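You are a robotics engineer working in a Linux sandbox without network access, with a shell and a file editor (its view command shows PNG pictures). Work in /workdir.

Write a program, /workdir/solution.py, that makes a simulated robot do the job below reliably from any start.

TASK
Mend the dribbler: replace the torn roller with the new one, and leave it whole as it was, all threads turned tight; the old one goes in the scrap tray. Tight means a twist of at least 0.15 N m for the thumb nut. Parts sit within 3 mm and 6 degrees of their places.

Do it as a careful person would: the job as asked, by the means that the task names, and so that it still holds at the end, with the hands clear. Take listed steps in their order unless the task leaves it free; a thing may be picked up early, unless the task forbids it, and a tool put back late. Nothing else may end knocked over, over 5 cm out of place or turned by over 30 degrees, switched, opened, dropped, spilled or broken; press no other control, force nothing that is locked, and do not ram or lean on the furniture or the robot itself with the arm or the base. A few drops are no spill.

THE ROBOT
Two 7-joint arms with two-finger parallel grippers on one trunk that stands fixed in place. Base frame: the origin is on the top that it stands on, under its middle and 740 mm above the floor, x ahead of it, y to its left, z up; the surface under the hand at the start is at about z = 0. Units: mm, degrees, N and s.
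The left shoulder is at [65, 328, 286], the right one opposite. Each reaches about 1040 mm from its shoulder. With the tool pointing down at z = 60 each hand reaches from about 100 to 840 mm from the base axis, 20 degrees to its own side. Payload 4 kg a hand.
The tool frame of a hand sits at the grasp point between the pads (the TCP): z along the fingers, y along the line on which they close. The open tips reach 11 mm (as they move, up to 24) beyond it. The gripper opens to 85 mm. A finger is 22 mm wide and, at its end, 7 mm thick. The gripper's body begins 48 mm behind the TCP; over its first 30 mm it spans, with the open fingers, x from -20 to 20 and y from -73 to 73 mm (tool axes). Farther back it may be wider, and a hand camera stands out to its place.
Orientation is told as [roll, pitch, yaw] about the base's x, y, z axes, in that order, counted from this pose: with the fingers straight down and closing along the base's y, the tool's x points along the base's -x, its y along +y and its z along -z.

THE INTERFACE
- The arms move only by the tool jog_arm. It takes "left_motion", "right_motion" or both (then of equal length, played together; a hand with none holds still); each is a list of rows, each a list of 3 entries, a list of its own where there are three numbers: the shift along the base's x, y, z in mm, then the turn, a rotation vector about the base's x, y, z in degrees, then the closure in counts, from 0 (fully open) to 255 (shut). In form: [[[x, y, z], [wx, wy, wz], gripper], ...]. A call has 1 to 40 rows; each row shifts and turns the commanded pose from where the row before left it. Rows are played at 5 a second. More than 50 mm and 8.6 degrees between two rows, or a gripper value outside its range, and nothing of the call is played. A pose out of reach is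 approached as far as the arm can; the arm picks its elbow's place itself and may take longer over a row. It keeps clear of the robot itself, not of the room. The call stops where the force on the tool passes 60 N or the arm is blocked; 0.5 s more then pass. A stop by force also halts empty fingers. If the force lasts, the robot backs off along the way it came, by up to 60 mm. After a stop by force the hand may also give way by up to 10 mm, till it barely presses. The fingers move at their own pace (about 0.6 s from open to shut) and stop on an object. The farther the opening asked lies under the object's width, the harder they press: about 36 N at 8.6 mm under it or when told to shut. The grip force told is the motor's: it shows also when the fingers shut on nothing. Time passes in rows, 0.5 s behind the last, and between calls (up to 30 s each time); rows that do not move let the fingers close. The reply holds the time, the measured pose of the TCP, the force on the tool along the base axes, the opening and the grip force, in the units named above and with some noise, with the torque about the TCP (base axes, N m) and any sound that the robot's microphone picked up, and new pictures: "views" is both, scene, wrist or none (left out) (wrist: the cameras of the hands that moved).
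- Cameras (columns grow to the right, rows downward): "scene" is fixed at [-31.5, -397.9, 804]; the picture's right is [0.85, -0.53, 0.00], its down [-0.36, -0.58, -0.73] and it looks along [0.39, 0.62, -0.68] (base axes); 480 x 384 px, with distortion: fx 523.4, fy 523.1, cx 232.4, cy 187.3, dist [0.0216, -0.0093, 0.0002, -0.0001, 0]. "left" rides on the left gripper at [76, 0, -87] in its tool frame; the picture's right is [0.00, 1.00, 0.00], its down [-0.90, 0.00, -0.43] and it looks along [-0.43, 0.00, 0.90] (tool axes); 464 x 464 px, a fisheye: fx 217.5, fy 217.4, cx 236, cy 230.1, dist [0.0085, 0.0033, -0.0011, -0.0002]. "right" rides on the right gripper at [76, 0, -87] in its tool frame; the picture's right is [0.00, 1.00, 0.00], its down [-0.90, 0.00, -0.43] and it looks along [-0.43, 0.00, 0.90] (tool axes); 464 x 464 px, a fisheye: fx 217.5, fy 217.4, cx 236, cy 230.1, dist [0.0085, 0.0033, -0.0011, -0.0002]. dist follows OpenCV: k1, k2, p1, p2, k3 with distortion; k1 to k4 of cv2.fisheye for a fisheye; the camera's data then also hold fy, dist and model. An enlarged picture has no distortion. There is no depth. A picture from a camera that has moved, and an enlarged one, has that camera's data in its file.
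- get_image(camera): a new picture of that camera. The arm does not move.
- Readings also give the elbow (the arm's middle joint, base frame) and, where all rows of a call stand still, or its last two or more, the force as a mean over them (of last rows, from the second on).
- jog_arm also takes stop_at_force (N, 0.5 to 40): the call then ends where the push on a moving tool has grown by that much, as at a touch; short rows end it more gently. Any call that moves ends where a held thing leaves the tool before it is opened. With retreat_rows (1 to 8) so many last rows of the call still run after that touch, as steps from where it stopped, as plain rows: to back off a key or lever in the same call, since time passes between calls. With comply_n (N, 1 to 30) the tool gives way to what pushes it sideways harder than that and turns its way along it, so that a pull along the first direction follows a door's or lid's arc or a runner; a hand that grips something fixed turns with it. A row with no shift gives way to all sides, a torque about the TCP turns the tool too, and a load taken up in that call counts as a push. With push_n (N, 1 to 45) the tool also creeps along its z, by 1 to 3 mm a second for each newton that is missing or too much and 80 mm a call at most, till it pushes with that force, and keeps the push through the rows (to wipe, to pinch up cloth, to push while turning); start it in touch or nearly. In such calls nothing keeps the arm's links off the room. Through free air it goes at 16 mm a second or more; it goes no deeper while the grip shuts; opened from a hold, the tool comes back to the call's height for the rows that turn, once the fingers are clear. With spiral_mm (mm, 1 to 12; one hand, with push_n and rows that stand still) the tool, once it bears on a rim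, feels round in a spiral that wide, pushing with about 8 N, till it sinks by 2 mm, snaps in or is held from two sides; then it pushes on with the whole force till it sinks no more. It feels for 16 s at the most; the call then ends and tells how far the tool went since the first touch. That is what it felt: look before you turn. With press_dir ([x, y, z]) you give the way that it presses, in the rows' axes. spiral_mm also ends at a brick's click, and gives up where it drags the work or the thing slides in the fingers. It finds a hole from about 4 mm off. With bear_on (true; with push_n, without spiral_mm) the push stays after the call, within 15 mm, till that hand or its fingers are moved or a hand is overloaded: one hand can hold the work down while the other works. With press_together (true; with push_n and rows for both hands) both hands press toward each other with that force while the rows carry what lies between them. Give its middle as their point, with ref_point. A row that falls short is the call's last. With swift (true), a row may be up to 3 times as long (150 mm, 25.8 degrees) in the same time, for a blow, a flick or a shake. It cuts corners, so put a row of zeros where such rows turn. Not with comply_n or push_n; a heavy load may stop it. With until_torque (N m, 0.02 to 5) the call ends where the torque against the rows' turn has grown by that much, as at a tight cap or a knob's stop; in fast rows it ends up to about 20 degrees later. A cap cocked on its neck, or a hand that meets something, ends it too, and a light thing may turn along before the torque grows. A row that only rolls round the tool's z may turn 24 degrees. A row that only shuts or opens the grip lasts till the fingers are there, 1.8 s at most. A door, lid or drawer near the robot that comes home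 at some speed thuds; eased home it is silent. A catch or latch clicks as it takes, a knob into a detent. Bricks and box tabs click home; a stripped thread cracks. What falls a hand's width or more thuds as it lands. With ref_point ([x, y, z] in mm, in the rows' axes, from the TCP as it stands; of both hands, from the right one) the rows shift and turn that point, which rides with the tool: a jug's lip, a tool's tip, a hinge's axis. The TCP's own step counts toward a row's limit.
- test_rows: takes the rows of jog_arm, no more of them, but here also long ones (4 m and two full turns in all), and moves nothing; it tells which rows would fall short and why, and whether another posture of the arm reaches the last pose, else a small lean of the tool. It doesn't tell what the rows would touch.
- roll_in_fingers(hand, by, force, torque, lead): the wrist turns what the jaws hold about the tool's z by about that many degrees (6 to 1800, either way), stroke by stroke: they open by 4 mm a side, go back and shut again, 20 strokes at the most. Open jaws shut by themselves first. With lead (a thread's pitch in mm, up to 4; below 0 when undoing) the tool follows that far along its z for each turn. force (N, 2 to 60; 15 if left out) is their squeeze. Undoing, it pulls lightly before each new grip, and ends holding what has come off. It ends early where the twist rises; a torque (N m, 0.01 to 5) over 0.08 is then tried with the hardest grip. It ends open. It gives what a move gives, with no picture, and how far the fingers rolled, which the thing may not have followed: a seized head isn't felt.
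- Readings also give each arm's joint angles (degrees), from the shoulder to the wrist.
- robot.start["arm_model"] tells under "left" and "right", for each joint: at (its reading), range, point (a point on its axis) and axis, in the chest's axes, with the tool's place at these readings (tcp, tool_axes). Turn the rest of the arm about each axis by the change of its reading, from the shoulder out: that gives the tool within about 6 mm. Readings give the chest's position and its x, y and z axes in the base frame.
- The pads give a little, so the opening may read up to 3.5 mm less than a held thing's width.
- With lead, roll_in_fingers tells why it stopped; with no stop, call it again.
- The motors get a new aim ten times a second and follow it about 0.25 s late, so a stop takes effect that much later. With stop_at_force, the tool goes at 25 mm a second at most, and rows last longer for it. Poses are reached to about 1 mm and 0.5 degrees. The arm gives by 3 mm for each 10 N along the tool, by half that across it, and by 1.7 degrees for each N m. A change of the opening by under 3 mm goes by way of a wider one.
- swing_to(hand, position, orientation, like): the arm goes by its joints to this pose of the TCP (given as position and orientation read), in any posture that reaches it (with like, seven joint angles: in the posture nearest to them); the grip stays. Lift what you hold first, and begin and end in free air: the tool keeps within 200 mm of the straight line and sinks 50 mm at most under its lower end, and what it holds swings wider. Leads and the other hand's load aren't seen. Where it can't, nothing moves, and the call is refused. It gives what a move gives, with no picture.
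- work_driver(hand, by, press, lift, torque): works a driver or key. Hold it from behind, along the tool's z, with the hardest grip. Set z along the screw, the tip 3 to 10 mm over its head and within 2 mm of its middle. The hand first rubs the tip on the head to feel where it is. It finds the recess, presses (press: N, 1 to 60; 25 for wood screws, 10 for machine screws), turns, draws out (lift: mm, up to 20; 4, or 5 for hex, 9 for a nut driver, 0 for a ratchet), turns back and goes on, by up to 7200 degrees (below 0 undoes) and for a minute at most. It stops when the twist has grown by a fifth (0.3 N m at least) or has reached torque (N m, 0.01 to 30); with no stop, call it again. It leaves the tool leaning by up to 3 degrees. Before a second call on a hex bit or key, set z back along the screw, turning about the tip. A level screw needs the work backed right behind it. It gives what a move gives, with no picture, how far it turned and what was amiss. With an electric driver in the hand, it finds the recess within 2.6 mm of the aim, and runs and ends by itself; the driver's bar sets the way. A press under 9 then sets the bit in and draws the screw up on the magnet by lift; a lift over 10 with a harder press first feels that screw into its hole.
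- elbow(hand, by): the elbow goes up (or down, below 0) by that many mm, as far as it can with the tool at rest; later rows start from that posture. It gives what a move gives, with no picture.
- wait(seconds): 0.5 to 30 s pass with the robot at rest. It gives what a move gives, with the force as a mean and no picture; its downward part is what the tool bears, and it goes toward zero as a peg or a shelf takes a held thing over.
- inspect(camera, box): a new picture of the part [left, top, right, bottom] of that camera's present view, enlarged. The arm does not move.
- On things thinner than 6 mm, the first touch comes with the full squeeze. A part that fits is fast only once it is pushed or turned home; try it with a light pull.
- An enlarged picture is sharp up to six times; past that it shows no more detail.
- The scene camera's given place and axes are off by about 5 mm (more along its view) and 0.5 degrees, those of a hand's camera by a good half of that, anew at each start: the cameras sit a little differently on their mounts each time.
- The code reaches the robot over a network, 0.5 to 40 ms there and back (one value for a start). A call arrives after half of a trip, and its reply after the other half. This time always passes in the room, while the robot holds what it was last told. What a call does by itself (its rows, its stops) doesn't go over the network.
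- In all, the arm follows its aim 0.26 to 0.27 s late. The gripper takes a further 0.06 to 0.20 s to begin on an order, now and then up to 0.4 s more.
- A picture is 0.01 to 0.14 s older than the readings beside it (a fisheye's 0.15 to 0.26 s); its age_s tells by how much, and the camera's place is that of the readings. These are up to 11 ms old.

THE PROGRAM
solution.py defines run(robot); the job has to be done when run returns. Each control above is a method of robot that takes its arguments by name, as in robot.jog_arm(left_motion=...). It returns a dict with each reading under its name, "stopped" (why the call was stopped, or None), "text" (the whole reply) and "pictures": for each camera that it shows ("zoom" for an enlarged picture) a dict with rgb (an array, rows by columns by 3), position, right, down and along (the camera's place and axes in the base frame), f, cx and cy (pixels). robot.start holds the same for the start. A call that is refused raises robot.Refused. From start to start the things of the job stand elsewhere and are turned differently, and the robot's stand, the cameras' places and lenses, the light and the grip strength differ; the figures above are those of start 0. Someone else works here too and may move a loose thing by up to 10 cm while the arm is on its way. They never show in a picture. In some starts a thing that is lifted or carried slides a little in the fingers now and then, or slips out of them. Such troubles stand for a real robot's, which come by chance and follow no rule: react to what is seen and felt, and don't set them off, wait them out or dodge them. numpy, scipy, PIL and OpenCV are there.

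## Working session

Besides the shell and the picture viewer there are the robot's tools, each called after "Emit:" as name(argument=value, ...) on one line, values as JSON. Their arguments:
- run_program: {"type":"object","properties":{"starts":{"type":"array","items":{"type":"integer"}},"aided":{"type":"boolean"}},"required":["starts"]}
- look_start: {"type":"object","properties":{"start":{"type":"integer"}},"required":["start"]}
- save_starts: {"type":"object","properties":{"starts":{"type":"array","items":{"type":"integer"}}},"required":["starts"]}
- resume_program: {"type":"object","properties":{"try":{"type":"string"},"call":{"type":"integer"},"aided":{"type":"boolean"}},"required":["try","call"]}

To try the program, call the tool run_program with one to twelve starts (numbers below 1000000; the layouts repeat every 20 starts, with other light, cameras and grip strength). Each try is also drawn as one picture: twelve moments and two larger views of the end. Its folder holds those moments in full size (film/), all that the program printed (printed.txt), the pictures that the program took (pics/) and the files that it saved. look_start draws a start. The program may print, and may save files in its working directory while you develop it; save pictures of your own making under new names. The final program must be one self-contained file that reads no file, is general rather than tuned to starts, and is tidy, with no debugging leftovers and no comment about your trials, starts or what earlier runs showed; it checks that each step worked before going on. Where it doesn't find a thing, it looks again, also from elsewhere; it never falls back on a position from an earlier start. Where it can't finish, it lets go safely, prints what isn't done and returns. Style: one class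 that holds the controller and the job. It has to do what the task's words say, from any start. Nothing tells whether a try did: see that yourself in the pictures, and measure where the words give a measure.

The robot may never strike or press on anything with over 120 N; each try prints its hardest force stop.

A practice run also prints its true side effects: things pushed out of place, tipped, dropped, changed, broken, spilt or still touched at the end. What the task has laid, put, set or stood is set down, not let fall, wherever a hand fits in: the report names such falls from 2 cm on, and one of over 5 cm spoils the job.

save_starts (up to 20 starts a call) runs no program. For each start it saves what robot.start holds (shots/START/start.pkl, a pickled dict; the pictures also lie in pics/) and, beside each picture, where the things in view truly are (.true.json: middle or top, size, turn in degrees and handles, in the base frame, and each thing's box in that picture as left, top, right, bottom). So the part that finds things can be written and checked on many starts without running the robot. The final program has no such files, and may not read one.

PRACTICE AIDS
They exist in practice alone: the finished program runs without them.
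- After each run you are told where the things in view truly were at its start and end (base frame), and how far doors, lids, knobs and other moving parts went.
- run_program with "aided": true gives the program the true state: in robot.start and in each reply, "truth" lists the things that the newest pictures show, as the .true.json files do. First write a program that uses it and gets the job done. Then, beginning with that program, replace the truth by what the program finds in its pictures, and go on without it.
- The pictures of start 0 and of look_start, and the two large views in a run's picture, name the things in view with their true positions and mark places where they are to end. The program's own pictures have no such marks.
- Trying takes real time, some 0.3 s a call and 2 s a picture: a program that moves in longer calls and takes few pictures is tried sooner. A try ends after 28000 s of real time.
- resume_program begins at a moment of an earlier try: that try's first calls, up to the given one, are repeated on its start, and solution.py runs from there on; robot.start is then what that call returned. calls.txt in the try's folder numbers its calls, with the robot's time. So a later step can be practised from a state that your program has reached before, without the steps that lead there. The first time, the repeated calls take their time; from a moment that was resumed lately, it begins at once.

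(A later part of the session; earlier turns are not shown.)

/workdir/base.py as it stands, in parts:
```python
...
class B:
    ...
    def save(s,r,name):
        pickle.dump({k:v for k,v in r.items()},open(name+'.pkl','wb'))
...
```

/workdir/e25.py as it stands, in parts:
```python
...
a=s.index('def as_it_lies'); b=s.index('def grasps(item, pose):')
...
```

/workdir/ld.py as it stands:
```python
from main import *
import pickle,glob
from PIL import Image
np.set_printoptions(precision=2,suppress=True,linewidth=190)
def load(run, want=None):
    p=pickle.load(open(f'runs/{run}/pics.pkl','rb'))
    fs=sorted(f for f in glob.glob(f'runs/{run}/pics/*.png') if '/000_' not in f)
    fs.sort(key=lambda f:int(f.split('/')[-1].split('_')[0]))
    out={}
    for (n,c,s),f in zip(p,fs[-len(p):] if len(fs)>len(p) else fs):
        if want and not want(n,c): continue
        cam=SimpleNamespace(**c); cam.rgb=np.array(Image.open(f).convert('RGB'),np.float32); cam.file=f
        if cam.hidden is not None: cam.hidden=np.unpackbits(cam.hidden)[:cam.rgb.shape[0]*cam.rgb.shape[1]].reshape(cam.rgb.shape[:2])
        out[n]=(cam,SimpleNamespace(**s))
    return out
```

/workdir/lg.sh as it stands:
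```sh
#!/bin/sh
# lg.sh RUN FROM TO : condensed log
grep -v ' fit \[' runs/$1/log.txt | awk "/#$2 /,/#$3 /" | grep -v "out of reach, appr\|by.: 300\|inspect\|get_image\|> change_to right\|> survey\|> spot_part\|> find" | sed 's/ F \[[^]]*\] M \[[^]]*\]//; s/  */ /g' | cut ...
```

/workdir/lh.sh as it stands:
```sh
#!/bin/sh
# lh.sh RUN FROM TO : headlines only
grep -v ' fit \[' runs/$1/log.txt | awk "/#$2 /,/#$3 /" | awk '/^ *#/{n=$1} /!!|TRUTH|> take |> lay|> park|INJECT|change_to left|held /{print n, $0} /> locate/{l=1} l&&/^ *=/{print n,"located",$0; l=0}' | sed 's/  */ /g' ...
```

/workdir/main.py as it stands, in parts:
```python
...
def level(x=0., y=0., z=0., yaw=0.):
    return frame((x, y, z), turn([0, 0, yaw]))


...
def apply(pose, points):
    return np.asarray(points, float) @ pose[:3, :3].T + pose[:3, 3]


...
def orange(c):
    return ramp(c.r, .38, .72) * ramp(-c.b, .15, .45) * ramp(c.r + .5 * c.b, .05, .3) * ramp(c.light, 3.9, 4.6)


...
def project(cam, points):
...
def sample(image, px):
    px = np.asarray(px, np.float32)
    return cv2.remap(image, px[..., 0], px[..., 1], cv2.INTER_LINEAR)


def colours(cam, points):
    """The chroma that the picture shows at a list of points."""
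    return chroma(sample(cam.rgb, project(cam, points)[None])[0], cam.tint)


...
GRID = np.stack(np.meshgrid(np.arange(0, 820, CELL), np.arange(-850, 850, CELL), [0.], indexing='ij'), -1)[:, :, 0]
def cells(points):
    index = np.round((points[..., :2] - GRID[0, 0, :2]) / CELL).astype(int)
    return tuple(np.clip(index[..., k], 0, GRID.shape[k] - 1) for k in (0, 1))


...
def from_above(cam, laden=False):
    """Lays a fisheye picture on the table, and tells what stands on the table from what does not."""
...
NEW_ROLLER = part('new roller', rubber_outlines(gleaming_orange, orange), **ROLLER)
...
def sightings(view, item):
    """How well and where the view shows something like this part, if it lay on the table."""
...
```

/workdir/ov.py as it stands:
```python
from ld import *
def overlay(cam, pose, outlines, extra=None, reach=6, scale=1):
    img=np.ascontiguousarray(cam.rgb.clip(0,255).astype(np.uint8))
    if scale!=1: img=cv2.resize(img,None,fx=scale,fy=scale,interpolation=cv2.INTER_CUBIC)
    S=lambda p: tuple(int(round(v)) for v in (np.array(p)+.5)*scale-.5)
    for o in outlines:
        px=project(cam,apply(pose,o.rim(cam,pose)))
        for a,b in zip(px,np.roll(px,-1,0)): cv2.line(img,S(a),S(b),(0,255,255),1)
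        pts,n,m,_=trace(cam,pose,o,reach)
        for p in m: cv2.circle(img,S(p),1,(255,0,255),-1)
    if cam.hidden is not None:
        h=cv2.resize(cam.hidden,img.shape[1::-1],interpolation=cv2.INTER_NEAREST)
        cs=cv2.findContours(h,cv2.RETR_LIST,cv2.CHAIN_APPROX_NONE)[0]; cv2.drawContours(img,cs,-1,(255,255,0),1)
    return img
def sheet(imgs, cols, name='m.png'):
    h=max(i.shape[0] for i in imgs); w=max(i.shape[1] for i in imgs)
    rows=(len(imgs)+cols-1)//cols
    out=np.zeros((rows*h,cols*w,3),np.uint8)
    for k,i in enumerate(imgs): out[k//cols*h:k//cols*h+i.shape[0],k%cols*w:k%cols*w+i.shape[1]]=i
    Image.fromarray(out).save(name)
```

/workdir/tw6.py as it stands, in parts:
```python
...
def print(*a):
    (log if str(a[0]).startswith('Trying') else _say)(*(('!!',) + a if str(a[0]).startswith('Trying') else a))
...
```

Emit:
run_program(starts=[44,45,46,47,48,49,50,51,52,53,54,55])

```text
start 44: the program ran to its end; ended at 758 s after 396 calls; force stops 0; side effects: none; picture: runs/040_start44/film.png
truly, at the start (base frame, mm): new roller middle [244.0, 30.0, 9.0], turned -95.0 degrees; bearing bridge middle [360.0, 100.0, 58.0], turned -90.0 degrees; thumb nut middle [372.0, 146.0, 62.0], turned -90.0 degrees; thumb nut middle [372.0, 54.0, 62.0], turned -90.0 degrees; torn roller middle [349.0, 100.0, 40.0], turned -90.0 degrees; scrap top [445.0, -135.0, 4.0], turned -90.0 degrees; leaflet middle [552.0, 204.0, 133.0], turned -98.0 degrees; roller rest middle [300.0, -90.0, 6.0], turned -90.0 degrees; scrap tray middle [445.0, -135.0, 15.0], turned -90.0 degrees
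truly, at the end (base frame, mm): new roller middle [349.0, 100.0, 40.0], turned -90.0 degrees; bearing bridge middle [359.0, 99.0, 58.0], turned -90.0 degrees; thumb nut middle [372.0, 146.0, 62.0], turned -136.0 degrees; thumb nut middle [372.0, 54.0, 62.0], turned -137.0 degrees; scrap top [445.0, -135.0, 4.0], turned -90.0 degrees; leaflet middle [552.0, 204.0, 133.0], turned -98.0 degrees; roller rest middle [300.0, -90.0, 6.0], turned -90.0 degrees; scrap tray middle [445.0, -135.0, 15.0], turned -90.0 degrees
[173 t=341] Trying again: the new roller has moved.
[394 t=755] The dribbler is mended.
[396 t=758] end

start 45: the program ran to its end; ended at 736 s after 398 calls; force stops 0; side effects: none; picture: runs/040_start45/film.png
truly, at the start (base frame, mm): new roller middle [380.0, -40.0, 9.0], turned -10.0 degrees; bearing bridge middle [360.0, 100.0, 58.0], turned -90.0 degrees; thumb nut middle [372.0, 146.0, 62.0], turned -90.0 degrees; thumb nut middle [372.0, 54.0, 62.0], turned -90.0 degrees; torn roller middle [349.0, 100.0, 40.0], turned -90.0 degrees; scrap top [445.0, -135.0, 4.0], turned -90.0 degrees; leaflet middle [522.0, 306.0, 133.0], turned -95.0 degrees; roller rest middle [300.0, -90.0, 6.0], turned -90.0 degrees; scrap tray middle [445.0, -135.0, 15.0], turned -90.0 degrees
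truly, at the end (base frame, mm): new roller middle [349.0, 101.0, 40.0], turned -90.0 degrees; bearing bridge middle [360.0, 101.0, 58.0], turned -90.0 degrees; thumb nut middle [372.0, 54.0, 62.0], turned -123.0 degrees; thumb nut middle [372.0, 146.0, 62.0], turned -143.0 degrees; scrap top [445.0, -135.0, 4.0], turned -90.0 degrees; leaflet middle [522.0, 306.0, 133.0], turned -95.0 degrees; roller rest middle [300.0, -90.0, 6.0], turned -90.0 degrees; scrap tray middle [445.0, -135.0, 15.0], turned -90.0 degrees
[245 t=438] Trying again: the thumb nut has moved.
[396 t=733] The dribbler is mended.
[398 t=736] end

start 46: the program ran to its end; ended at 685 s after 364 calls; force stops 0; side effects: none; picture: runs/040_start46/film.png
truly, at the start (base frame, mm): new roller middle [426.0, 26.0, 15.0], turned 8.0 degrees; bearing bridge middle [360.0, 100.0, 58.0], turned -90.0 degrees; thumb nut middle [372.0, 146.0, 62.0], turned -90.0 degrees; thumb nut middle [372.0, 54.0, 62.0], turned -90.0 degrees; torn roller middle [349.0, 100.0, 40.0], turned -90.0 degrees; scrap top [445.0, -135.0, 4.0], turned -90.0 degrees; leaflet middle [608.0, 244.0, 133.0], turned -84.0 degrees; roller rest middle [300.0, -90.0, 6.0], turned -90.0 degrees; scrap tray middle [445.0, -135.0, 15.0], turned -90.0 degrees
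truly, at the end (base frame, mm): new roller middle [349.0, 101.0, 40.0], turned -90.0 degrees; bearing bridge middle [360.0, 101.0, 58.0], turned -90.0 degrees; thumb nut middle [372.0, 146.0, 62.0], turned -123.0 degrees; thumb nut middle [372.0, 54.0, 62.0], turned -117.0 degrees; torn roller middle [446.0, -135.0, 13.0], turned -90.0 degrees; scrap top [445.0, -135.0, 4.0], turned -90.0 degrees; leaflet middle [608.0, 244.0, 133.0], turned -84.0 degrees; roller rest middle [300.0, -90.0, 6.0], turned -90.0 degrees; scrap tray middle [445.0, -135.0, 15.0], turned -90.0 degrees
[362 t=682] The dribbler is mended.
[364 t=685] end

start 47: the program ran to its end; ended at 843 s after 469 calls; force stops 0; side effects: none; picture: runs/040_start47/film.png
truly, at the start (base frame, mm): new roller middle [204.0, -78.0, 9.0], turned 53.0 degrees; bearing bridge middle [360.0, 100.0, 58.0], turned -90.0 degrees; thumb nut middle [372.0, 146.0, 62.0], turned -90.0 degrees; thumb nut middle [372.0, 54.0, 62.0], turned -90.0 degrees; scrap top [445.0, -135.0, 4.0], turned -90.0 degrees; leaflet middle [580.0, 276.0, 133.0], turned -80.0 degrees; scrap tray middle [445.0, -135.0, 15.0], turned -90.0 degrees; roller rest middle [300.0, -90.0, 6.0], turned -90.0 degrees
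truly, at the end (base frame, mm): new roller middle [349.0, 101.0, 40.0], turned -90.0 degrees; bearing bridge middle [359.0, 100.0, 58.0], turned -90.0 degrees; thumb nut middle [372.0, 146.0, 62.0], turned -127.0 degrees; thumb nut middle [372.0, 54.0, 62.0], turned 124.0 degrees; torn roller middle [443.0, -134.0, 13.0], turned -90.0 degrees; scrap top [446.0, -135.0, 4.0], turned -90.0 degrees; leaflet middle [580.0, 276.0, 133.0], turned -80.0 degrees; roller rest middle [300.0, -90.0, 6.0], turned -90.0 degrees; scrap tray middle [446.0, -135.0, 15.0], turned -90.0 degrees
[137 t=285] Trying again: the bridge slipped out of the fingers.
[209 t=383] Trying again: the bridge has moved.
[261 t=444] Trying again: the thumb nut slipped out of the fingers.
[467 t=840] The dribbler is mended.
[469 t=843] end

start 48: the program ran to its end; ended at 845 s after 444 calls; force stops 0; side effects: none; picture: runs/040_start48/film.png
truly, at the start (base frame, mm): new roller middle [428.0, 157.0, 9.0], turned -68.0 degrees; bearing bridge middle [360.0, 100.0, 58.0], turned -90.0 degrees; thumb nut middle [372.0, 146.0, 62.0], turned -90.0 degrees; thumb nut middle [372.0, 54.0, 62.0], turned -90.0 degrees; torn roller middle [349.0, 100.0, 40.0], turned -90.0 degrees; scrap top [445.0, -135.0, 4.0], turned -90.0 degrees; scrap tray middle [445.0, -135.0, 15.0], turned -90.0 degrees; leaflet middle [625.0, 126.0, 133.0], turned -89.0 degrees; roller rest middle [300.0, -90.0, 6.0], turned -90.0 degrees
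truly, at the end (base frame, mm): new roller middle [349.0, 99.0, 40.0], turned -90.0 degrees; bearing bridge middle [360.0, 100.0, 58.0], turned -90.0 degrees; thumb nut middle [372.0, 146.0, 62.0], turned -125.0 degrees; thumb nut middle [372.0, 54.0, 62.0], turned -119.0 degrees; torn roller middle [447.0, -135.0, 13.0], turned -90.0 degrees; scrap top [445.0, -135.0, 4.0], turned -90.0 degrees; leaflet middle [625.0, 126.0, 133.0], turned -89.0 degrees; roller rest middle [300.0, -90.0, 6.0], turned -90.0 degrees; scrap tray middle [445.0, -135.0, 15.0], turned -90.0 degrees
[189 t=377] Trying again: the new roller is not where it seemed to be.
[221 t=435] Trying again: the new roller is not where it seemed to be.
[442 t=842] The dribbler is mended.
[444 t=845] end

start 49: the program ran to its end; ended at 742 s after 405 calls; force stops 0; side effects: none; picture: runs/040_start49/film.png
truly, at the start (base frame, mm): new roller middle [207.0, 133.0, 9.0], turned 114.0 degrees; bearing bridge middle [360.0, 100.0, 58.0], turned -90.0 degrees; thumb nut middle [372.0, 146.0, 62.0], turned -90.0 degrees; thumb nut middle [372.0, 54.0, 62.0], turned -90.0 degrees; torn roller middle [349.0, 100.0, 40.0], turned -90.0 degrees; scrap top [445.0, -135.0, 4.0], turned -90.0 degrees; scrap tray middle [445.0, -135.0, 15.0], turned -90.0 degrees; leaflet middle [535.0, 278.0, 133.0], turned -91.0 degrees; roller rest middle [300.0, -90.0, 6.0], turned -90.0 degrees
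truly, at the end (base frame, mm): new roller middle [349.0, 101.0, 40.0], turned -90.0 degrees; bearing bridge middle [359.0, 100.0, 58.0], turned -90.0 degrees; thumb nut middle [372.0, 146.0, 62.0], turned -128.0 degrees; thumb nut middle [372.0, 54.0, 62.0], turned -136.0 degrees; torn roller middle [442.0, -135.0, 13.0], turned -90.0 degrees; scrap top [445.0, -135.0, 4.0], turned -90.0 degrees; leaflet middle [535.0, 278.0, 133.0], turned -91.0 degrees; roller rest middle [300.0, -90.0, 6.0], turned -90.0 degrees; scrap tray middle [445.0, -135.0, 15.0], turned -90.0 degrees
[63 t=138] Trying again: the thumb nut slipped out of the fingers.
[403 t=739] The dribbler is mended.
[405 t=742] end

start 50: the program ran to its end; ended at 736 s after 390 calls; force stops 0; side effects: none; picture: runs/040_start50/film.png
truly, at the start (base frame, mm): new roller middle [320.0, 86.0, 18.0], turned 84.0 degrees; bearing bridge middle [360.0, 100.0, 58.0], turned -90.0 degrees; thumb nut middle [372.0, 146.0, 62.0], turned -90.0 degrees; thumb nut middle [372.0, 54.0, 62.0], turned -90.0 degrees; torn roller middle [349.0, 100.0, 40.0], turned -90.0 degrees; scrap top [445.0, -135.0, 4.0], turned -90.0 degrees; leaflet middle [534.0, 278.0, 133.0], turned -87.0 degrees; scrap tray middle [445.0, -135.0, 15.0], turned -90.0 degrees; roller rest middle [300.0, -90.0, 6.0], turned -90.0 degrees
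truly, at the end (base frame, mm): new roller middle [349.0, 100.0, 40.0], turned -90.0 degrees; bearing bridge middle [360.0, 100.0, 58.0], turned -91.0 degrees; thumb nut middle [372.0, 146.0, 62.0], turned -124.0 degrees; thumb nut middle [372.0, 54.0, 62.0], turned -137.0 degrees; torn roller middle [447.0, -135.0, 13.0], turned -90.0 degrees; scrap top [445.0, -135.0, 4.0], turned -90.0 degrees; leaflet middle [534.0, 278.0, 133.0], turned -87.0 degrees; roller rest middle [300.0, -90.0, 6.0], turned -90.0 degrees; scrap tray middle [445.0, -135.0, 15.0], turned -90.0 degrees
[200 t=378] Trying again: the bridge is not where it was.
[388 t=733] The dribbler is mended.
[390 t=736] end

start 51: the program ran to its end; ended at 737 s after 391 calls; force stops 0; side effects: none; picture: runs/040_start51/film.png
truly, at the start (base frame, mm): new roller middle [461.0, -8.0, 9.0], turned -95.0 degrees; bearing bridge middle [360.0, 100.0, 58.0], turned -90.0 degrees; thumb nut middle [372.0, 146.0, 62.0], turned -90.0 degrees; thumb nut middle [372.0, 54.0, 62.0], turned -90.0 degrees; torn roller middle [349.0, 100.0, 40.0], turned -90.0 degrees; scrap top [173.0, -97.0, 4.0], turned 91.0 degrees; leaflet middle [615.0, 177.0, 133.0], turned -88.0 degrees; roller rest middle [300.0, -90.0, 6.0], turned -90.0 degrees; scrap tray middle [173.0, -97.0, 15.0], turned 91.0 degrees
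truly, at the end (base frame, mm): new roller middle [349.0, 99.0, 40.0], turned -90.0 degrees; bearing bridge middle [359.0, 99.0, 58.0], turned -90.0 degrees; thumb nut middle [372.0, 54.0, 62.0], turned 122.0 degrees; thumb nut middle [372.0, 146.0, 62.0], turned -102.0 degrees; torn roller middle [171.0, -97.0, 13.0], turned -89.0 degrees; scrap top [173.0, -97.0, 4.0], turned 91.0 degrees; leaflet middle [615.0, 177.0, 133.0], turned -88.0 degrees; roller rest middle [300.0, -90.0, 6.0], turned -90.0 degrees; scrap tray middle [173.0, -97.0, 15.0], turned 91.0 degrees
[389 t=735] The dribbler is mended.
[391 t=737] end

start 52: the program ran to its end; ended at 782 s after 418 calls; force stops 0; side effects: none; picture: runs/040_start52/film.png
truly, at the start (base frame, mm): new roller middle [493.0, -121.0, 9.0], turned 166.0 degrees; bearing bridge middle [361.0, -134.0, 58.0], turned -45.0 degrees; thumb nut middle [337.0, -93.0, 62.0], turned -45.0 degrees; thumb nut middle [402.0, -158.0, 62.0], turned -45.0 degrees; torn roller middle [353.0, -142.0, 40.0], turned -45.0 degrees; scrap top [587.0, -240.0, 4.0], turned -45.0 degrees; leaflet middle [468.0, 117.0, 133.0], turned -44.0 degrees; roller rest middle [453.0, -311.0, 6.0], turned -45.0 degrees; scrap tray middle [587.0, -240.0, 15.0], turned -45.0 degrees
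truly, at the end (base frame, mm): new roller middle [353.0, -142.0, 40.0], turned -45.0 degrees; bearing bridge middle [360.0, -134.0, 58.0], turned -45.0 degrees; thumb nut middle [337.0, -93.0, 62.0], turned -143.0 degrees; thumb nut middle [402.0, -158.0, 62.0], turned 170.0 degrees; torn roller middle [588.0, -240.0, 13.0], turned -45.0 degrees; scrap top [587.0, -240.0, 4.0], turned -45.0 degrees; leaflet middle [468.0, 117.0, 133.0], turned -44.0 degrees; roller rest middle [453.0, -311.0, 6.0], turned -45.0 degrees; scrap tray middle [587.0, -240.0, 15.0], turned -45.0 degrees
[209 t=403] Trying again: the bridge has moved.
[416 t=779] The dribbler is mended.
[418 t=782] end

start 53: the program ran to its end; ended at 783 s after 429 calls; force stops 0; side effects: none; picture: runs/040_start53/film.png
truly, at the start (base frame, mm): new roller middle [326.0, -30.0, 9.0], turned -179.0 degrees; bearing bridge middle [360.0, 100.0, 58.0], turned -90.0 degrees; thumb nut middle [372.0, 146.0, 62.0], turned -90.0 degrees; thumb nut middle [372.0, 54.0, 62.0], turned -90.0 degrees; torn roller middle [349.0, 100.0, 40.0], turned -90.0 degrees; scrap top [445.0, -135.0, 4.0], turned -90.0 degrees; leaflet middle [585.0, 185.0, 133.0], turned -85.0 degrees; roller rest middle [300.0, -90.0, 6.0], turned -90.0 degrees; scrap tray middle [445.0, -135.0, 15.0], turned -90.0 degrees
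truly, at the end (base frame, mm): new roller middle [349.0, 101.0, 40.0], turned -90.0 degrees; bearing bridge middle [359.0, 100.0, 58.0], turned -90.0 degrees; thumb nut middle [372.0, 54.0, 62.0], turned -124.0 degrees; thumb nut middle [372.0, 146.0, 62.0], turned -134.0 degrees; torn roller middle [446.0, -136.0, 13.0], turned -90.0 degrees; scrap top [446.0, -135.0, 4.0], turned -90.0 degrees; leaflet middle [585.0, 185.0, 133.0], turned -85.0 degrees; roller rest middle [300.0, -90.0, 6.0], turned -90.0 degrees; scrap tray middle [446.0, -135.0, 15.0], turned -90.0 degrees
[275 t=477] Trying again: the thumb nut has moved.
[427 t=781] The dribbler is mended.
[429 t=783] end

start 54: the program ran to its end; ended at 714 s after 373 calls; force stops 0; side effects: none; picture: runs/040_start54/film.png
truly, at the start (base frame, mm): new roller middle [200.0, -131.0, 9.0], turned -42.0 degrees; bearing bridge middle [360.0, 100.0, 58.0], turned -90.0 degrees; thumb nut middle [372.0, 146.0, 62.0], turned -90.0 degrees; thumb nut middle [372.0, 54.0, 62.0], turned -90.0 degrees; torn roller middle [349.0, 100.0, 40.0], turned -90.0 degrees; scrap top [445.0, -135.0, 4.0], turned -90.0 degrees; scrap tray middle [445.0, -135.0, 15.0], turned -90.0 degrees; leaflet middle [534.0, 188.0, 133.0], turned -80.0 degrees; roller rest middle [300.0, -90.0, 6.0], turned -90.0 degrees
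truly, at the end (base frame, mm): new roller middle [349.0, 99.0, 40.0], turned -90.0 degrees; bearing bridge middle [361.0, 100.0, 58.0], turned -90.0 degrees; thumb nut middle [372.0, 146.0, 62.0], turned -128.0 degrees; thumb nut middle [372.0, 54.0, 62.0], turned -145.0 degrees; torn roller middle [444.0, -136.0, 13.0], turned -90.0 degrees; scrap top [445.0, -135.0, 4.0], turned -90.0 degrees; leaflet middle [534.0, 188.0, 133.0], turned -80.0 degrees; roller rest middle [300.0, -90.0, 6.0], turned -90.0 degrees; scrap tray middle [445.0, -135.0, 15.0], turned -90.0 degrees
[371 t=712] The dribbler is mended.
[373 t=714] end

start 55: the program ran to its end; ended at 778 s after 425 calls; force stops 0; side effects: none; picture: runs/040_start55/film.png
truly, at the start (base frame, mm): new roller middle [179.0, 10.0, 9.0], turned -148.0 degrees; bearing bridge middle [360.0, 100.0, 58.0], turned -90.0 degrees; thumb nut middle [372.0, 146.0, 62.0], turned -90.0 degrees; thumb nut middle [372.0, 54.0, 62.0], turned -90.0 degrees; torn roller middle [349.0, 100.0, 40.0], turned -90.0 degrees; scrap top [445.0, -135.0, 4.0], turned -90.0 degrees; leaflet middle [578.0, 297.0, 133.0], turned -89.0 degrees; scrap tray middle [445.0, -135.0, 15.0], turned -90.0 degrees; roller rest middle [300.0, -90.0, 6.0], turned -90.0 degrees
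truly, at the end (base frame, mm): new roller middle [349.0, 101.0, 40.0], turned -90.0 degrees; bearing bridge middle [361.0, 100.0, 58.0], turned -90.0 degrees; thumb nut middle [372.0, 146.0, 62.0], turned -129.0 degrees; thumb nut middle [372.0, 54.0, 62.0], turned -109.0 degrees; torn roller middle [448.0, -135.0, 13.0], turned -90.0 degrees; scrap top [445.0, -135.0, 4.0], turned -90.0 degrees; leaflet middle [578.0, 297.0, 133.0], turned -89.0 degrees; roller rest middle [300.0, -90.0, 6.0], turned -90.0 degrees; scrap tray middle [445.0, -135.0, 15.0], turned -90.0 degrees
[138 t=286] Trying again: the bridge slipped out of the fingers.
[177 t=340] Trying again: the new roller has moved.
[423 t=775] The dribbler is mended.
[425 t=778] end
```

```bash
cd /workdir; cp main.py solution.py; python3 - <<'EOF'
from PIL import Image
import glob
ims=[]
for r in ('040_start44','040_start45','035_start43'):
    im=Image.open(f'runs/{r}/film.png'); w,h=im.size
    ims.append(im.crop((0,600,w,h)))
W=ims[0].size[0]; H=sum(i.size[1] for i in ims)
m=Image.new('RGB',(W,H)); y=0
for i in ims: m.paste(i,(0,y)); y+=i.size[1]
m.save('m.png')
EOF
./lh.sh 040_start48 160 250 | cut -c1-200
```

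```text
#178 > change_to left
#189 !! Trying again: the new roller is not where it seemed to be.
#210 > change_to left
#221 !! Trying again: the new roller is not where it seemed to be.
#238 located = [427.97 156.09 10. ] [ 0. 0.14 -68.33]
#243 > take new roller [427.97 156.09 10. ] [ 0. 0.14 -68.33] [433.1 150.55 29.29] [ 8. -0.14 111.67]
#249 held [-9.01 -0.32 20.95] [ 0. 0.26 -180. ] world [350.12 99.12 84.6 ] [ -0. 0.56 -90. ]
```

View /workdir/m.png

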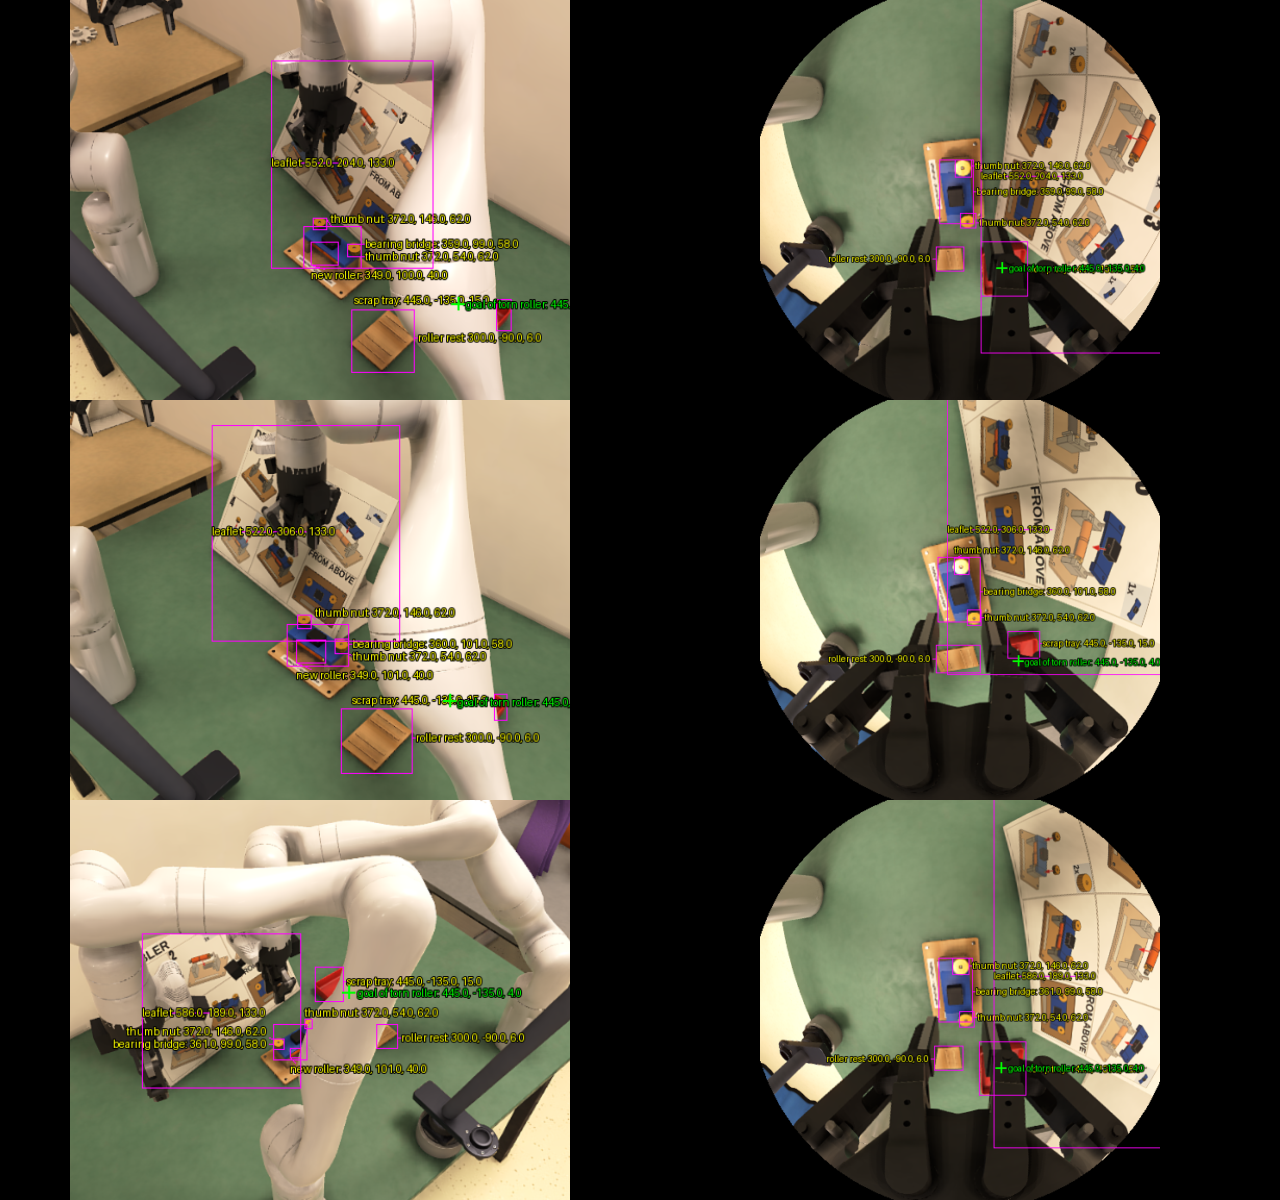

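```bash
cd /workdir && ./lg.sh 040_start48 165 240 170 | head -120; for r in 040_start44 040_start45 035_start43; do ls runs/$r/pics | grep png | tail -8 | tr '\n' ' '; echo; done; cat t27.py
```

```text
 #165 340 24r [310.0, 160.1, 329.8] [-0.1, -0.2, -0.3] w 85.3 j7 105.2 ez 624 
 #167 344 13r [358.9, -19.2, 329.5] [0.0, -0.1, -90.3] w 85.3 j7 39.5 ez 684 
 > stand_aside
 #169 346 4r [359.1, -18.9, 399.8] [0.0, -0.1, -90.2] w 85.3 j7 39.9 ez 687 
 #170 349 15r [275.0, -350.1, 399.9] [-0.1, -0.2, -140.8] w 85.3 j7 39.3 ez 693 
 > look_round .
 #171 352 13r [275.5, -350.5, 400.1] [0.2, 0.0, -49.1] w 85.3 j7 123.8 ez 691 
 #173 356 13r [275.5, -350.2, 399.8] [0.0, -0.3, -138.9] w 85.3 j7 41.3 ez 694 
 #175 360 13r [275.0, -350.0, 399.6] [0.0, 0.2, 130.8] w 85.3 j7 -43.4 ez 696 
 #177 363 13r [275.4, -349.9, 399.6] [-0.1, -0.1, 40.8] w 85.3 j7 -127.6 ez 693 
 > change_to left
 > stand_aside
 #179 364 2r [275.5, -350.0, 400.5] [-0.1, -0.1, 40.9] w 85.3 j7 -127.5 ez 693 
 #180 365 2r [275.5, -349.9, 400.5] [-0.1, -0.1, 40.9] w 85.3 j7 -127.5 ez 693 
 > stand_aside
 #181 366 2r [245.8, 439.1, 400.3] [0.0, -0.2, 71.7] w 85.3 j7 154.4 ez 692 
 #182 367 2r [246.8, 439.8, 400.1] [0.0, -0.2, 72.2] w 85.3 j7 153.9 ez 691 
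 > look_round .
 #183 368 2r [246.4, 439.5, 400.1] [0.0, -0.2, 77.0] w 85.3 j7 149.8 ez 692 
 = [426.92 152.72 9. ] [ 0. 0. 116.57]
 = [426.92 152.72 9. ] [ 0. 0. 116.57]
 > stand_aside
 #185 369 2r [246.4, 439.5, 400.0] [0.0, -0.2, 77.0] w 85.3 j7 149.8 ez 692 
 #186 370 2r [246.4, 439.5, 400.0] [0.0, -0.2, 77.0] w 85.3 j7 149.8 ez 692 
 = [426.92 152.72 9. ] [ 0. 0. 116.57]
 > plan_grasp new roller [426.92 152.72 9. ] [ 0. 0. 116.57] [349.03 99.78 40. ] [ 0. 0. -90.13]
 #187 test_rows every row is in reach
 = [433.63 139.3 26. ] [ 0. 0. 116.57] 32 new roller
 > pick_up new roller [426.92 152.72 9. ] [ 0. 0. 116.57] [349.03 99.78 40. ] [ 0. 0. -90.13]
 > look_down_on new roller [426.92 152.72 9. ] [ 0. 0. 116.57]
 #188 377 26r [394.7, 115.1, 299.9] [0.1, 0.0, -126.5] w 85.3 j7 -19.4 ez 595 
 !! Trying again: the new roller is not where it seemed to be.
 > seat_new_roller
 > fetch new roller [349.03 99.78 40. ] [ 0. 0. -90.13] [349.03 99.78 40. ] [ 0. 0. -90.13]
 #190 381 17r [400.9, 50.5, 330.5] [0.3, 0.2, 0.0] w 85.3 j7 98.9 ez 574 
 #193 386 5r [399.9, -90.0, 330.4] [0.2, 0.2, -0.1] w 85.3 j7 142.3 ez 691 
 #195 392 24r [331.3, 51.5, 330.5] [0.0, 0.1, 179.8] w 85.3 j7 -49.0 ez 678 
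 #197 398 24r [310.7, 162.0, 330.5] [0.3, 0.1, -0.1] w 85.3 j7 109.6 ez 626 
 #199 401 13r [359.8, -19.2, 330.6] [-0.3, 0.1, -90.0] w 85.3 j7 43.4 ez 690 
 > stand_aside
 #201 403 3r [359.5, -17.9, 400.0] [0.1, -0.1, -89.9] w 85.3 j7 43.8 ez 688 
 #202 406 15r [275.2, -348.8, 400.4] [0.1, 0.2, -140.4] w 85.3 j7 34.9 ez 690 
 > look_round .
 #203 410 13r [275.4, -348.3, 399.7] [0.2, 0.1, -49.1] w 85.3 j7 116.5 ez 684 
 #205 413 13r [275.6, -348.6, 400.2] [0.0, -0.1, -138.7] w 85.3 j7 37.2 ez 693 
 #207 417 13r [276.2, -348.7, 400.0] [-0.1, -0.1, 130.9] w 85.3 j7 -46.8 ez 697 
 #209 420 13r [275.9, -348.6, 400.1] [-0.1, -0.1, 41.3] w 85.3 j7 -130.8 ez 695 
 > change_to left
 > stand_aside
 #211 422 2r [275.9, -348.6, 400.1] [-0.1, -0.1, 41.3] w 85.3 j7 -130.7 ez 695 
 #212 422 2r [276.6, -349.4, 400.2] [-0.1, -0.1, 41.3] w 85.3 j7 -130.6 ez 695 
 > stand_aside
 #213 423 2r [246.3, 439.7, 399.8] [0.0, -0.2, 77.0] w 85.3 j7 149.9 ez 691 
 #214 424 2r [246.0, 440.7, 399.8] [0.0, 0.6, 77.5] w 85.3 j7 149.8 ez 692 
 > look_round .
 #215 425 2r [246.0, 440.7, 399.8] [0.0, 0.5, 77.0] w 85.3 j7 150.3 ez 693 
 = [426.57 152.87 9. ] [ 0. 0. 112.83]
 = [426.57 152.87 9. ] [ 0. 0. 112.83]
 > stand_aside
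 #217 427 2r [246.0, 440.7, 399.8] [0.0, 0.6, 77.0] w 85.3 j7 150.3 ez 693 
 #218 428 2r [246.0, 440.6, 399.8] [0.0, -0.2, 77.0] w 85.3 j7 150.1 ez 690 
 = [426.57 152.87 9. ] [ 0. 0. 112.83]
 > plan_grasp new roller [426.57 152.87 9. ] [ 0. 0. 112.83] [349.03 99.78 40. ] [ 0. 0. -90.13]
 #219 test_rows every row is in reach
 = [435.5 131.68 26. ] [ 0. 0. 112.83] 26 new roller
 > pick_up new roller [426.57 152.87 9. ] [ 0. 0. 112.83] [349.03 99.78 40. ] [ 0. 0. -90.13]
 > look_down_on new roller [426.57 152.87 9. ] [ 0. 0. 112.83]
 #220 435 26r [396.1, 113.2, 300.6] [0.2, 0.0, -127.1] w 85.3 j7 -16.3 ez 608 
 !! Trying again: the new roller is not where it seemed to be.
 > seat_new_roller
 > fetch new roller [349.03 99.78 40. ] [ 0. 0. -90.13] [349.03 99.78 40. ] [ 0. 0. -90.13]
 #222 439 17r [399.4, 48.7, 331.1] [0.2, 0.3, -0.6] w 85.3 j7 101.9 ez 590 
 #225 444 5r [398.9, -91.4, 329.8] [0.2, 0.2, -0.2] w 85.3 j7 141.7 ez 695 
 #227 450 24r [329.8, 49.6, 330.0] [0.1, 0.2, 179.6] w 85.3 j7 -51.0 ez 680 
 #229 456 24r [308.9, 159.7, 329.8] [0.3, 0.1, -0.1] w 85.3 j7 108.4 ez 631 
 = [416.5 159.68 9. ] [ 0. 0. 111.8]
 = [416.5 159.68 9. ] [ 0. 0. 111.8]
 > plan_grasp new roller [416.5 159.68 9. ] [ 0. 0. 111.8] [349.03 99.78 40. ] [ 0. 0. -90.13]
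 #231 test_rows every row is in reach
 = [425.05 138.32 26. ] [ 0. 0. 111.8] 26 new roller
 > pick_up new roller [416.5 159.68 9. ] [ 0. 0. 111.8] [349.03 99.78 40. ] [ 0. 0. -90.13]
 > plan_grasp new roller [416.5 159.68 9. ] [ 0. 0. 111.8] [349.03 99.78 40. ] [ 0. 0. -90.13]
 #232 test_rows every row is in reach
 = [421.49 161.67 27.74] [ 16. 0. 111.8] 26 new roller
 > locate new roller . [421.49 161.67 107.74] [ 16. 0. 111.8]
 #233 466 33r [372.8, 140.8, 122.0] [16.2, 0.4, 111.7] w 31.8 j7 -106.9 ez 516 
 #234 467 2r [372.7, 140.8, 122.3] [16.2, 0.4, 111.8] w 31.8 j7 -106.8 ez 516 
 #236 469 3r [422.4, 160.5, 114.5] [16.3, 0.0, 111.8] w 31.8 j7 -108.7 ez 463 
 #237 470 2r [422.2, 160.6, 114.6] [16.2, -0.1, 111.8] w 31.8 j7 -108.6 ez 463 
 = [427.97 156.09 10. ] [ 0. 0.14 -68.33]
 > plan_grasp new roller [427.97 156.09 10. ] [ 0. 0.14 -68.33] [349.03 99.78 40. ] [ 0. 0. -90.13]
 #239 test_rows every row is in reach
 = [433.1 150.55 29.29] [ 8. -0.14 111.67] 32 new roller
 #240 472 3r [442.9, 152.9, 115.8] [8.1, 0.1, 111.8] w 31.8 j7 -105.4 ez 502 
293_zoom.png 298_zoom.png 303_zoom.png 369_right.png 374_zoom.png 377_zoom.png 382_zoom.png 388_zoom.png 
296_zoom.png 301_zoom.png 306_zoom.png 368_right.png 374_zoom.png 377_zoom.png 382_zoom.png 388_zoom.png 
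300_zoom.png 305_zoom.png 311_zoom.png 368_right.png 373_zoom.png 376_zoom.png 381_zoom.png 386_zoom.png 
from ov import *
import sys
ims=[]
for a in sys.argv[1:]:
    if '_' in a: D=load(a); continue
    n=int(a)
    k=min(D,key=lambda k:abs(k-n)); im=np.ascontiguousarray(D[k][0].rgb.astype(np.uint8)); cv2.putText(im,str(k),(5,20),0,.7,(255,255,255),2); ims.append(cv2.resize(im,(380,380),interpolation=cv2.INTER_AREA))
sheet(ims,4)
```

```bash
cd /workdir && cat ov.py; python3 t27.py 040_start48 159 162 164 166 168 184 189 230
```

```text
from ld import *
def overlay(cam, pose, outlines, extra=None, reach=6, scale=1):
    img=np.ascontiguousarray(cam.rgb.clip(0,255).astype(np.uint8))
    if scale!=1: img=cv2.resize(img,None,fx=scale,fy=scale,interpolation=cv2.INTER_CUBIC)
    S=lambda p: tuple(int(round(v)) for v in (np.array(p)+.5)*scale-.5)
    for o in outlines:
        px=project(cam,apply(pose,o.rim(cam,pose)))
        for a,b in zip(px,np.roll(px,-1,0)): cv2.line(img,S(a),S(b),(0,255,255),1)
        pts,n,m,_=trace(cam,pose,o,reach)
        for p in m: cv2.circle(img,S(p),1,(255,0,255),-1)
    if cam.hidden is not None:
        h=cv2.resize(cam.hidden,img.shape[1::-1],interpolation=cv2.INTER_NEAREST)
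        cs=cv2.findContours(h,cv2.RETR_LIST,cv2.CHAIN_APPROX_NONE)[0]; cv2.drawContours(img,cs,-1,(255,255,0),1)
    return img
def sheet(imgs, cols, name='m.png'):
    h=max(i.shape[0] for i in imgs); w=max(i.shape[1] for i in imgs)
    rows=(len(imgs)+cols-1)//cols
    out=np.zeros((rows*h,cols*w,3),np.uint8)
    for k,i in enumerate(imgs): out[k//cols*h:k//cols*h+i.shape[0],k%cols*w:k%cols*w+i.shape[1]]=i
    Image.fromarray(out).save(name)
```

View /workdir/m.png

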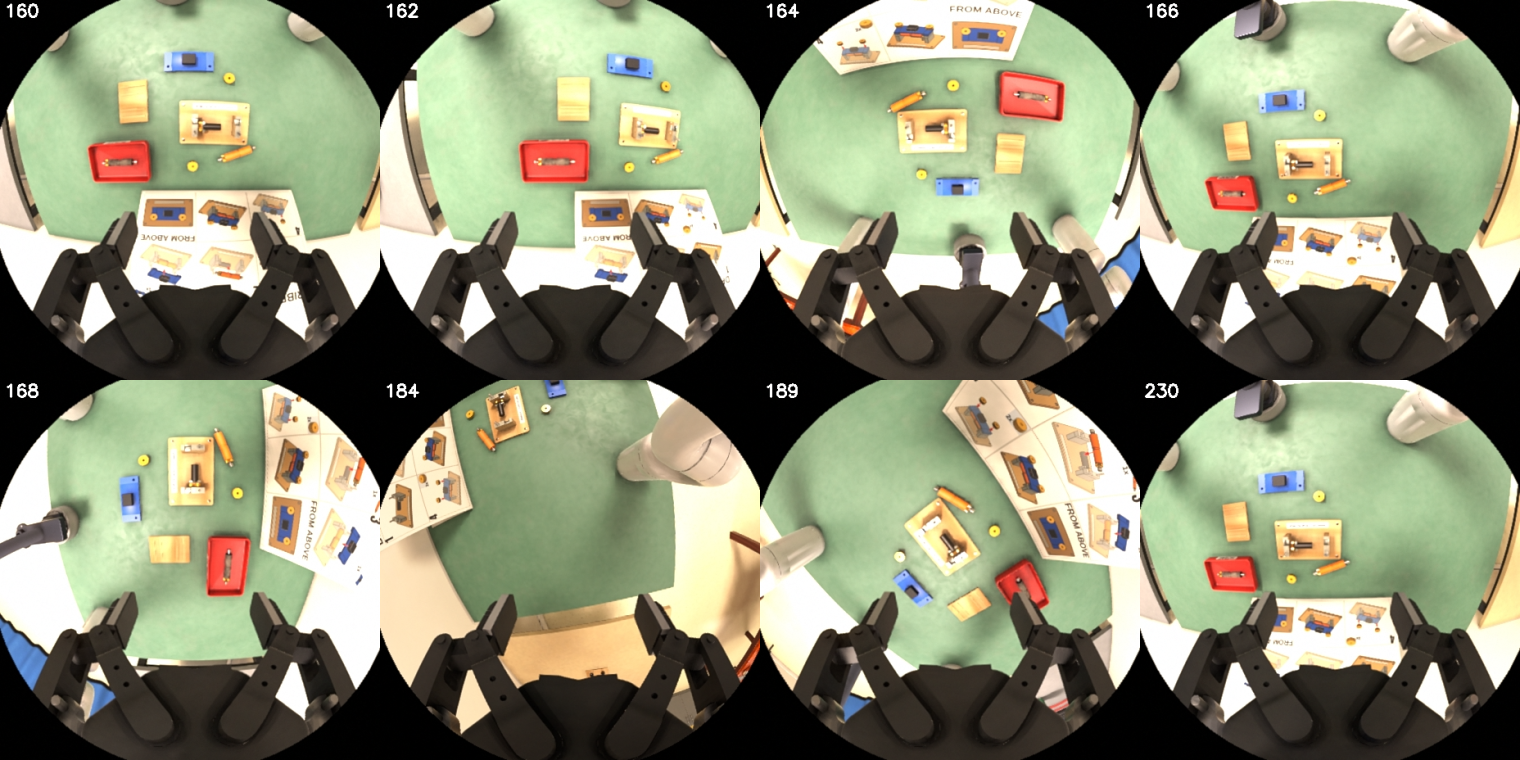

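```bash
cd /workdir && cat ld.py; cat > t50.py <<'EOF'
from ov import *
import sys
D=load(sys.argv[1]); at=np.array([float(sys.argv[2]),float(sys.argv[3]),9]); yaw=float(sys.argv[4])
ims=[]
for n in map(int,sys.argv[5:]):
    cam=D[n][0]; v=from_above(cam)
    pts=apply(level(*at,yaw),[[s,0,6] for s in range(-25,26,10)])
    c=colours(cam,pts)
    print(n,'rgb',sample(cam.rgb,project(cam,pts)[None])[0].mean(0).round(),'r',c.r.round(2),'b',c.b.round(2),'or',orange(c).round(2), 'tint',np.round(cam.tint,2),[p[:2,3].round() for _,p in sightings(v,NEW_ROLLER)])
    i,j=cells(at)
    crop=lambda a: a[i-70:i+40,j-70:j+40]
    rgb=crop(sample(cam.rgb,project(cam,GRID))).astype(np.uint8)
    o=np.repeat((crop(orange(v.c))*255).astype(np.uint8)[...,None],3,2)
    ims+= [cv2.resize(x,None,fx=3,fy=3,interpolation=cv2.INTER_NEAREST) for x in (rgb,o)]
sheet(ims,4)
EOF
python3 t50.py 040_start48 428 157 -68 160 162 164 166 168 184 189 230
```

```text
from main import *
import pickle,glob
from PIL import Image
np.set_printoptions(precision=2,suppress=True,linewidth=190)
def load(run, want=None):
    p=pickle.load(open(f'runs/{run}/pics.pkl','rb'))
    fs=sorted(f for f in glob.glob(f'runs/{run}/pics/*.png') if '/000_' not in f)
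    fs.sort(key=lambda f:int(f.split('/')[-1].split('_')[0]))
    out={}
    for (n,c,s),f in zip(p,fs[-len(p):] if len(fs)>len(p) else fs):
        if want and not want(n,c): continue
        cam=SimpleNamespace(**c); cam.rgb=np.array(Image.open(f).convert('RGB'),np.float32); cam.file=f
        if cam.hidden is not None: cam.hidden=np.unpackbits(cam.hidden)[:cam.rgb.shape[0]*cam.rgb.shape[1]].reshape(cam.rgb.shape[:2])
        out[n]=(cam,SimpleNamespace(**s))
    return out
160 rgb [254. 195.  75.] r [0.37 0.35 0.45 0.43 0.4  0.4 ] b [-0.61 -0.59 -0.68 -0.65 -0.64 -0.66] or [0.   0.   0.04 0.03 0.01 0.  ] tint [-0.14 -0.25] []
162 rgb [255. 236. 106.] r [0.18 0.18 0.24 0.22 0.21 0.27] b [-0.45 -0.46 -0.52 -0.51 -0.51 -0.58] or [0. 0. 0. 0. 0. 0.] tint [-0.14 -0.25] []
164 rgb [255. 194.  64.] r [0.35 0.36 0.47 0.43 0.39 0.42] b [-0.71 -0.74 -0.84 -0.79 -0.8  -0.79] or [0. 0. 0. 0. 0. 0.] tint [-0.14 -0.25] []
166 rgb [254. 189.  66.] r [0.42 0.41 0.47 0.4  0.4  0.47] b [-0.71 -0.72 -0.76 -0.68 -0.7  -0.78] or [0.01 0.   0.04 0.   0.   0.03] tint [-0.14 -0.25] []
168 rgb [255. 195.  73.] r [0.32 0.36 0.47 0.41 0.4  0.46] b [-0.54 -0.62 -0.74 -0.68 -0.68 -0.77] or [0.   0.   0.05 0.01 0.   0.03] tint [-0.14 -0.25] []
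184 rgb [253. 159.  66.] r [0.56 0.55 0.57 0.63 0.6  0.58] b [-0.46 -0.49 -0.52 -0.57 -0.53 -0.54] or [0.54 0.51 0.55 0.74 0.65 0.6 ] tint [-0.14 -0.29] [array([427., 153.])]
189 rgb [255. 215. 102.] r [0.24 0.25 0.37 0.33 0.31 0.34] b [-0.37 -0.4  -0.5  -0.47 -0.46 -0.51] or [0. 0. 0. 0. 0. 0.] tint [-0.14 -0.25] []
230 rgb [253. 173.  59.] r [0.5  0.52 0.52 0.48 0.5  0.52] b [-0.73 -0.78 -0.71 -0.68 -0.77 -0.79] or [0.12 0.13 0.18 0.1  0.09 0.12] tint [-0.14 -0.25] [array([417., 160.])]
```

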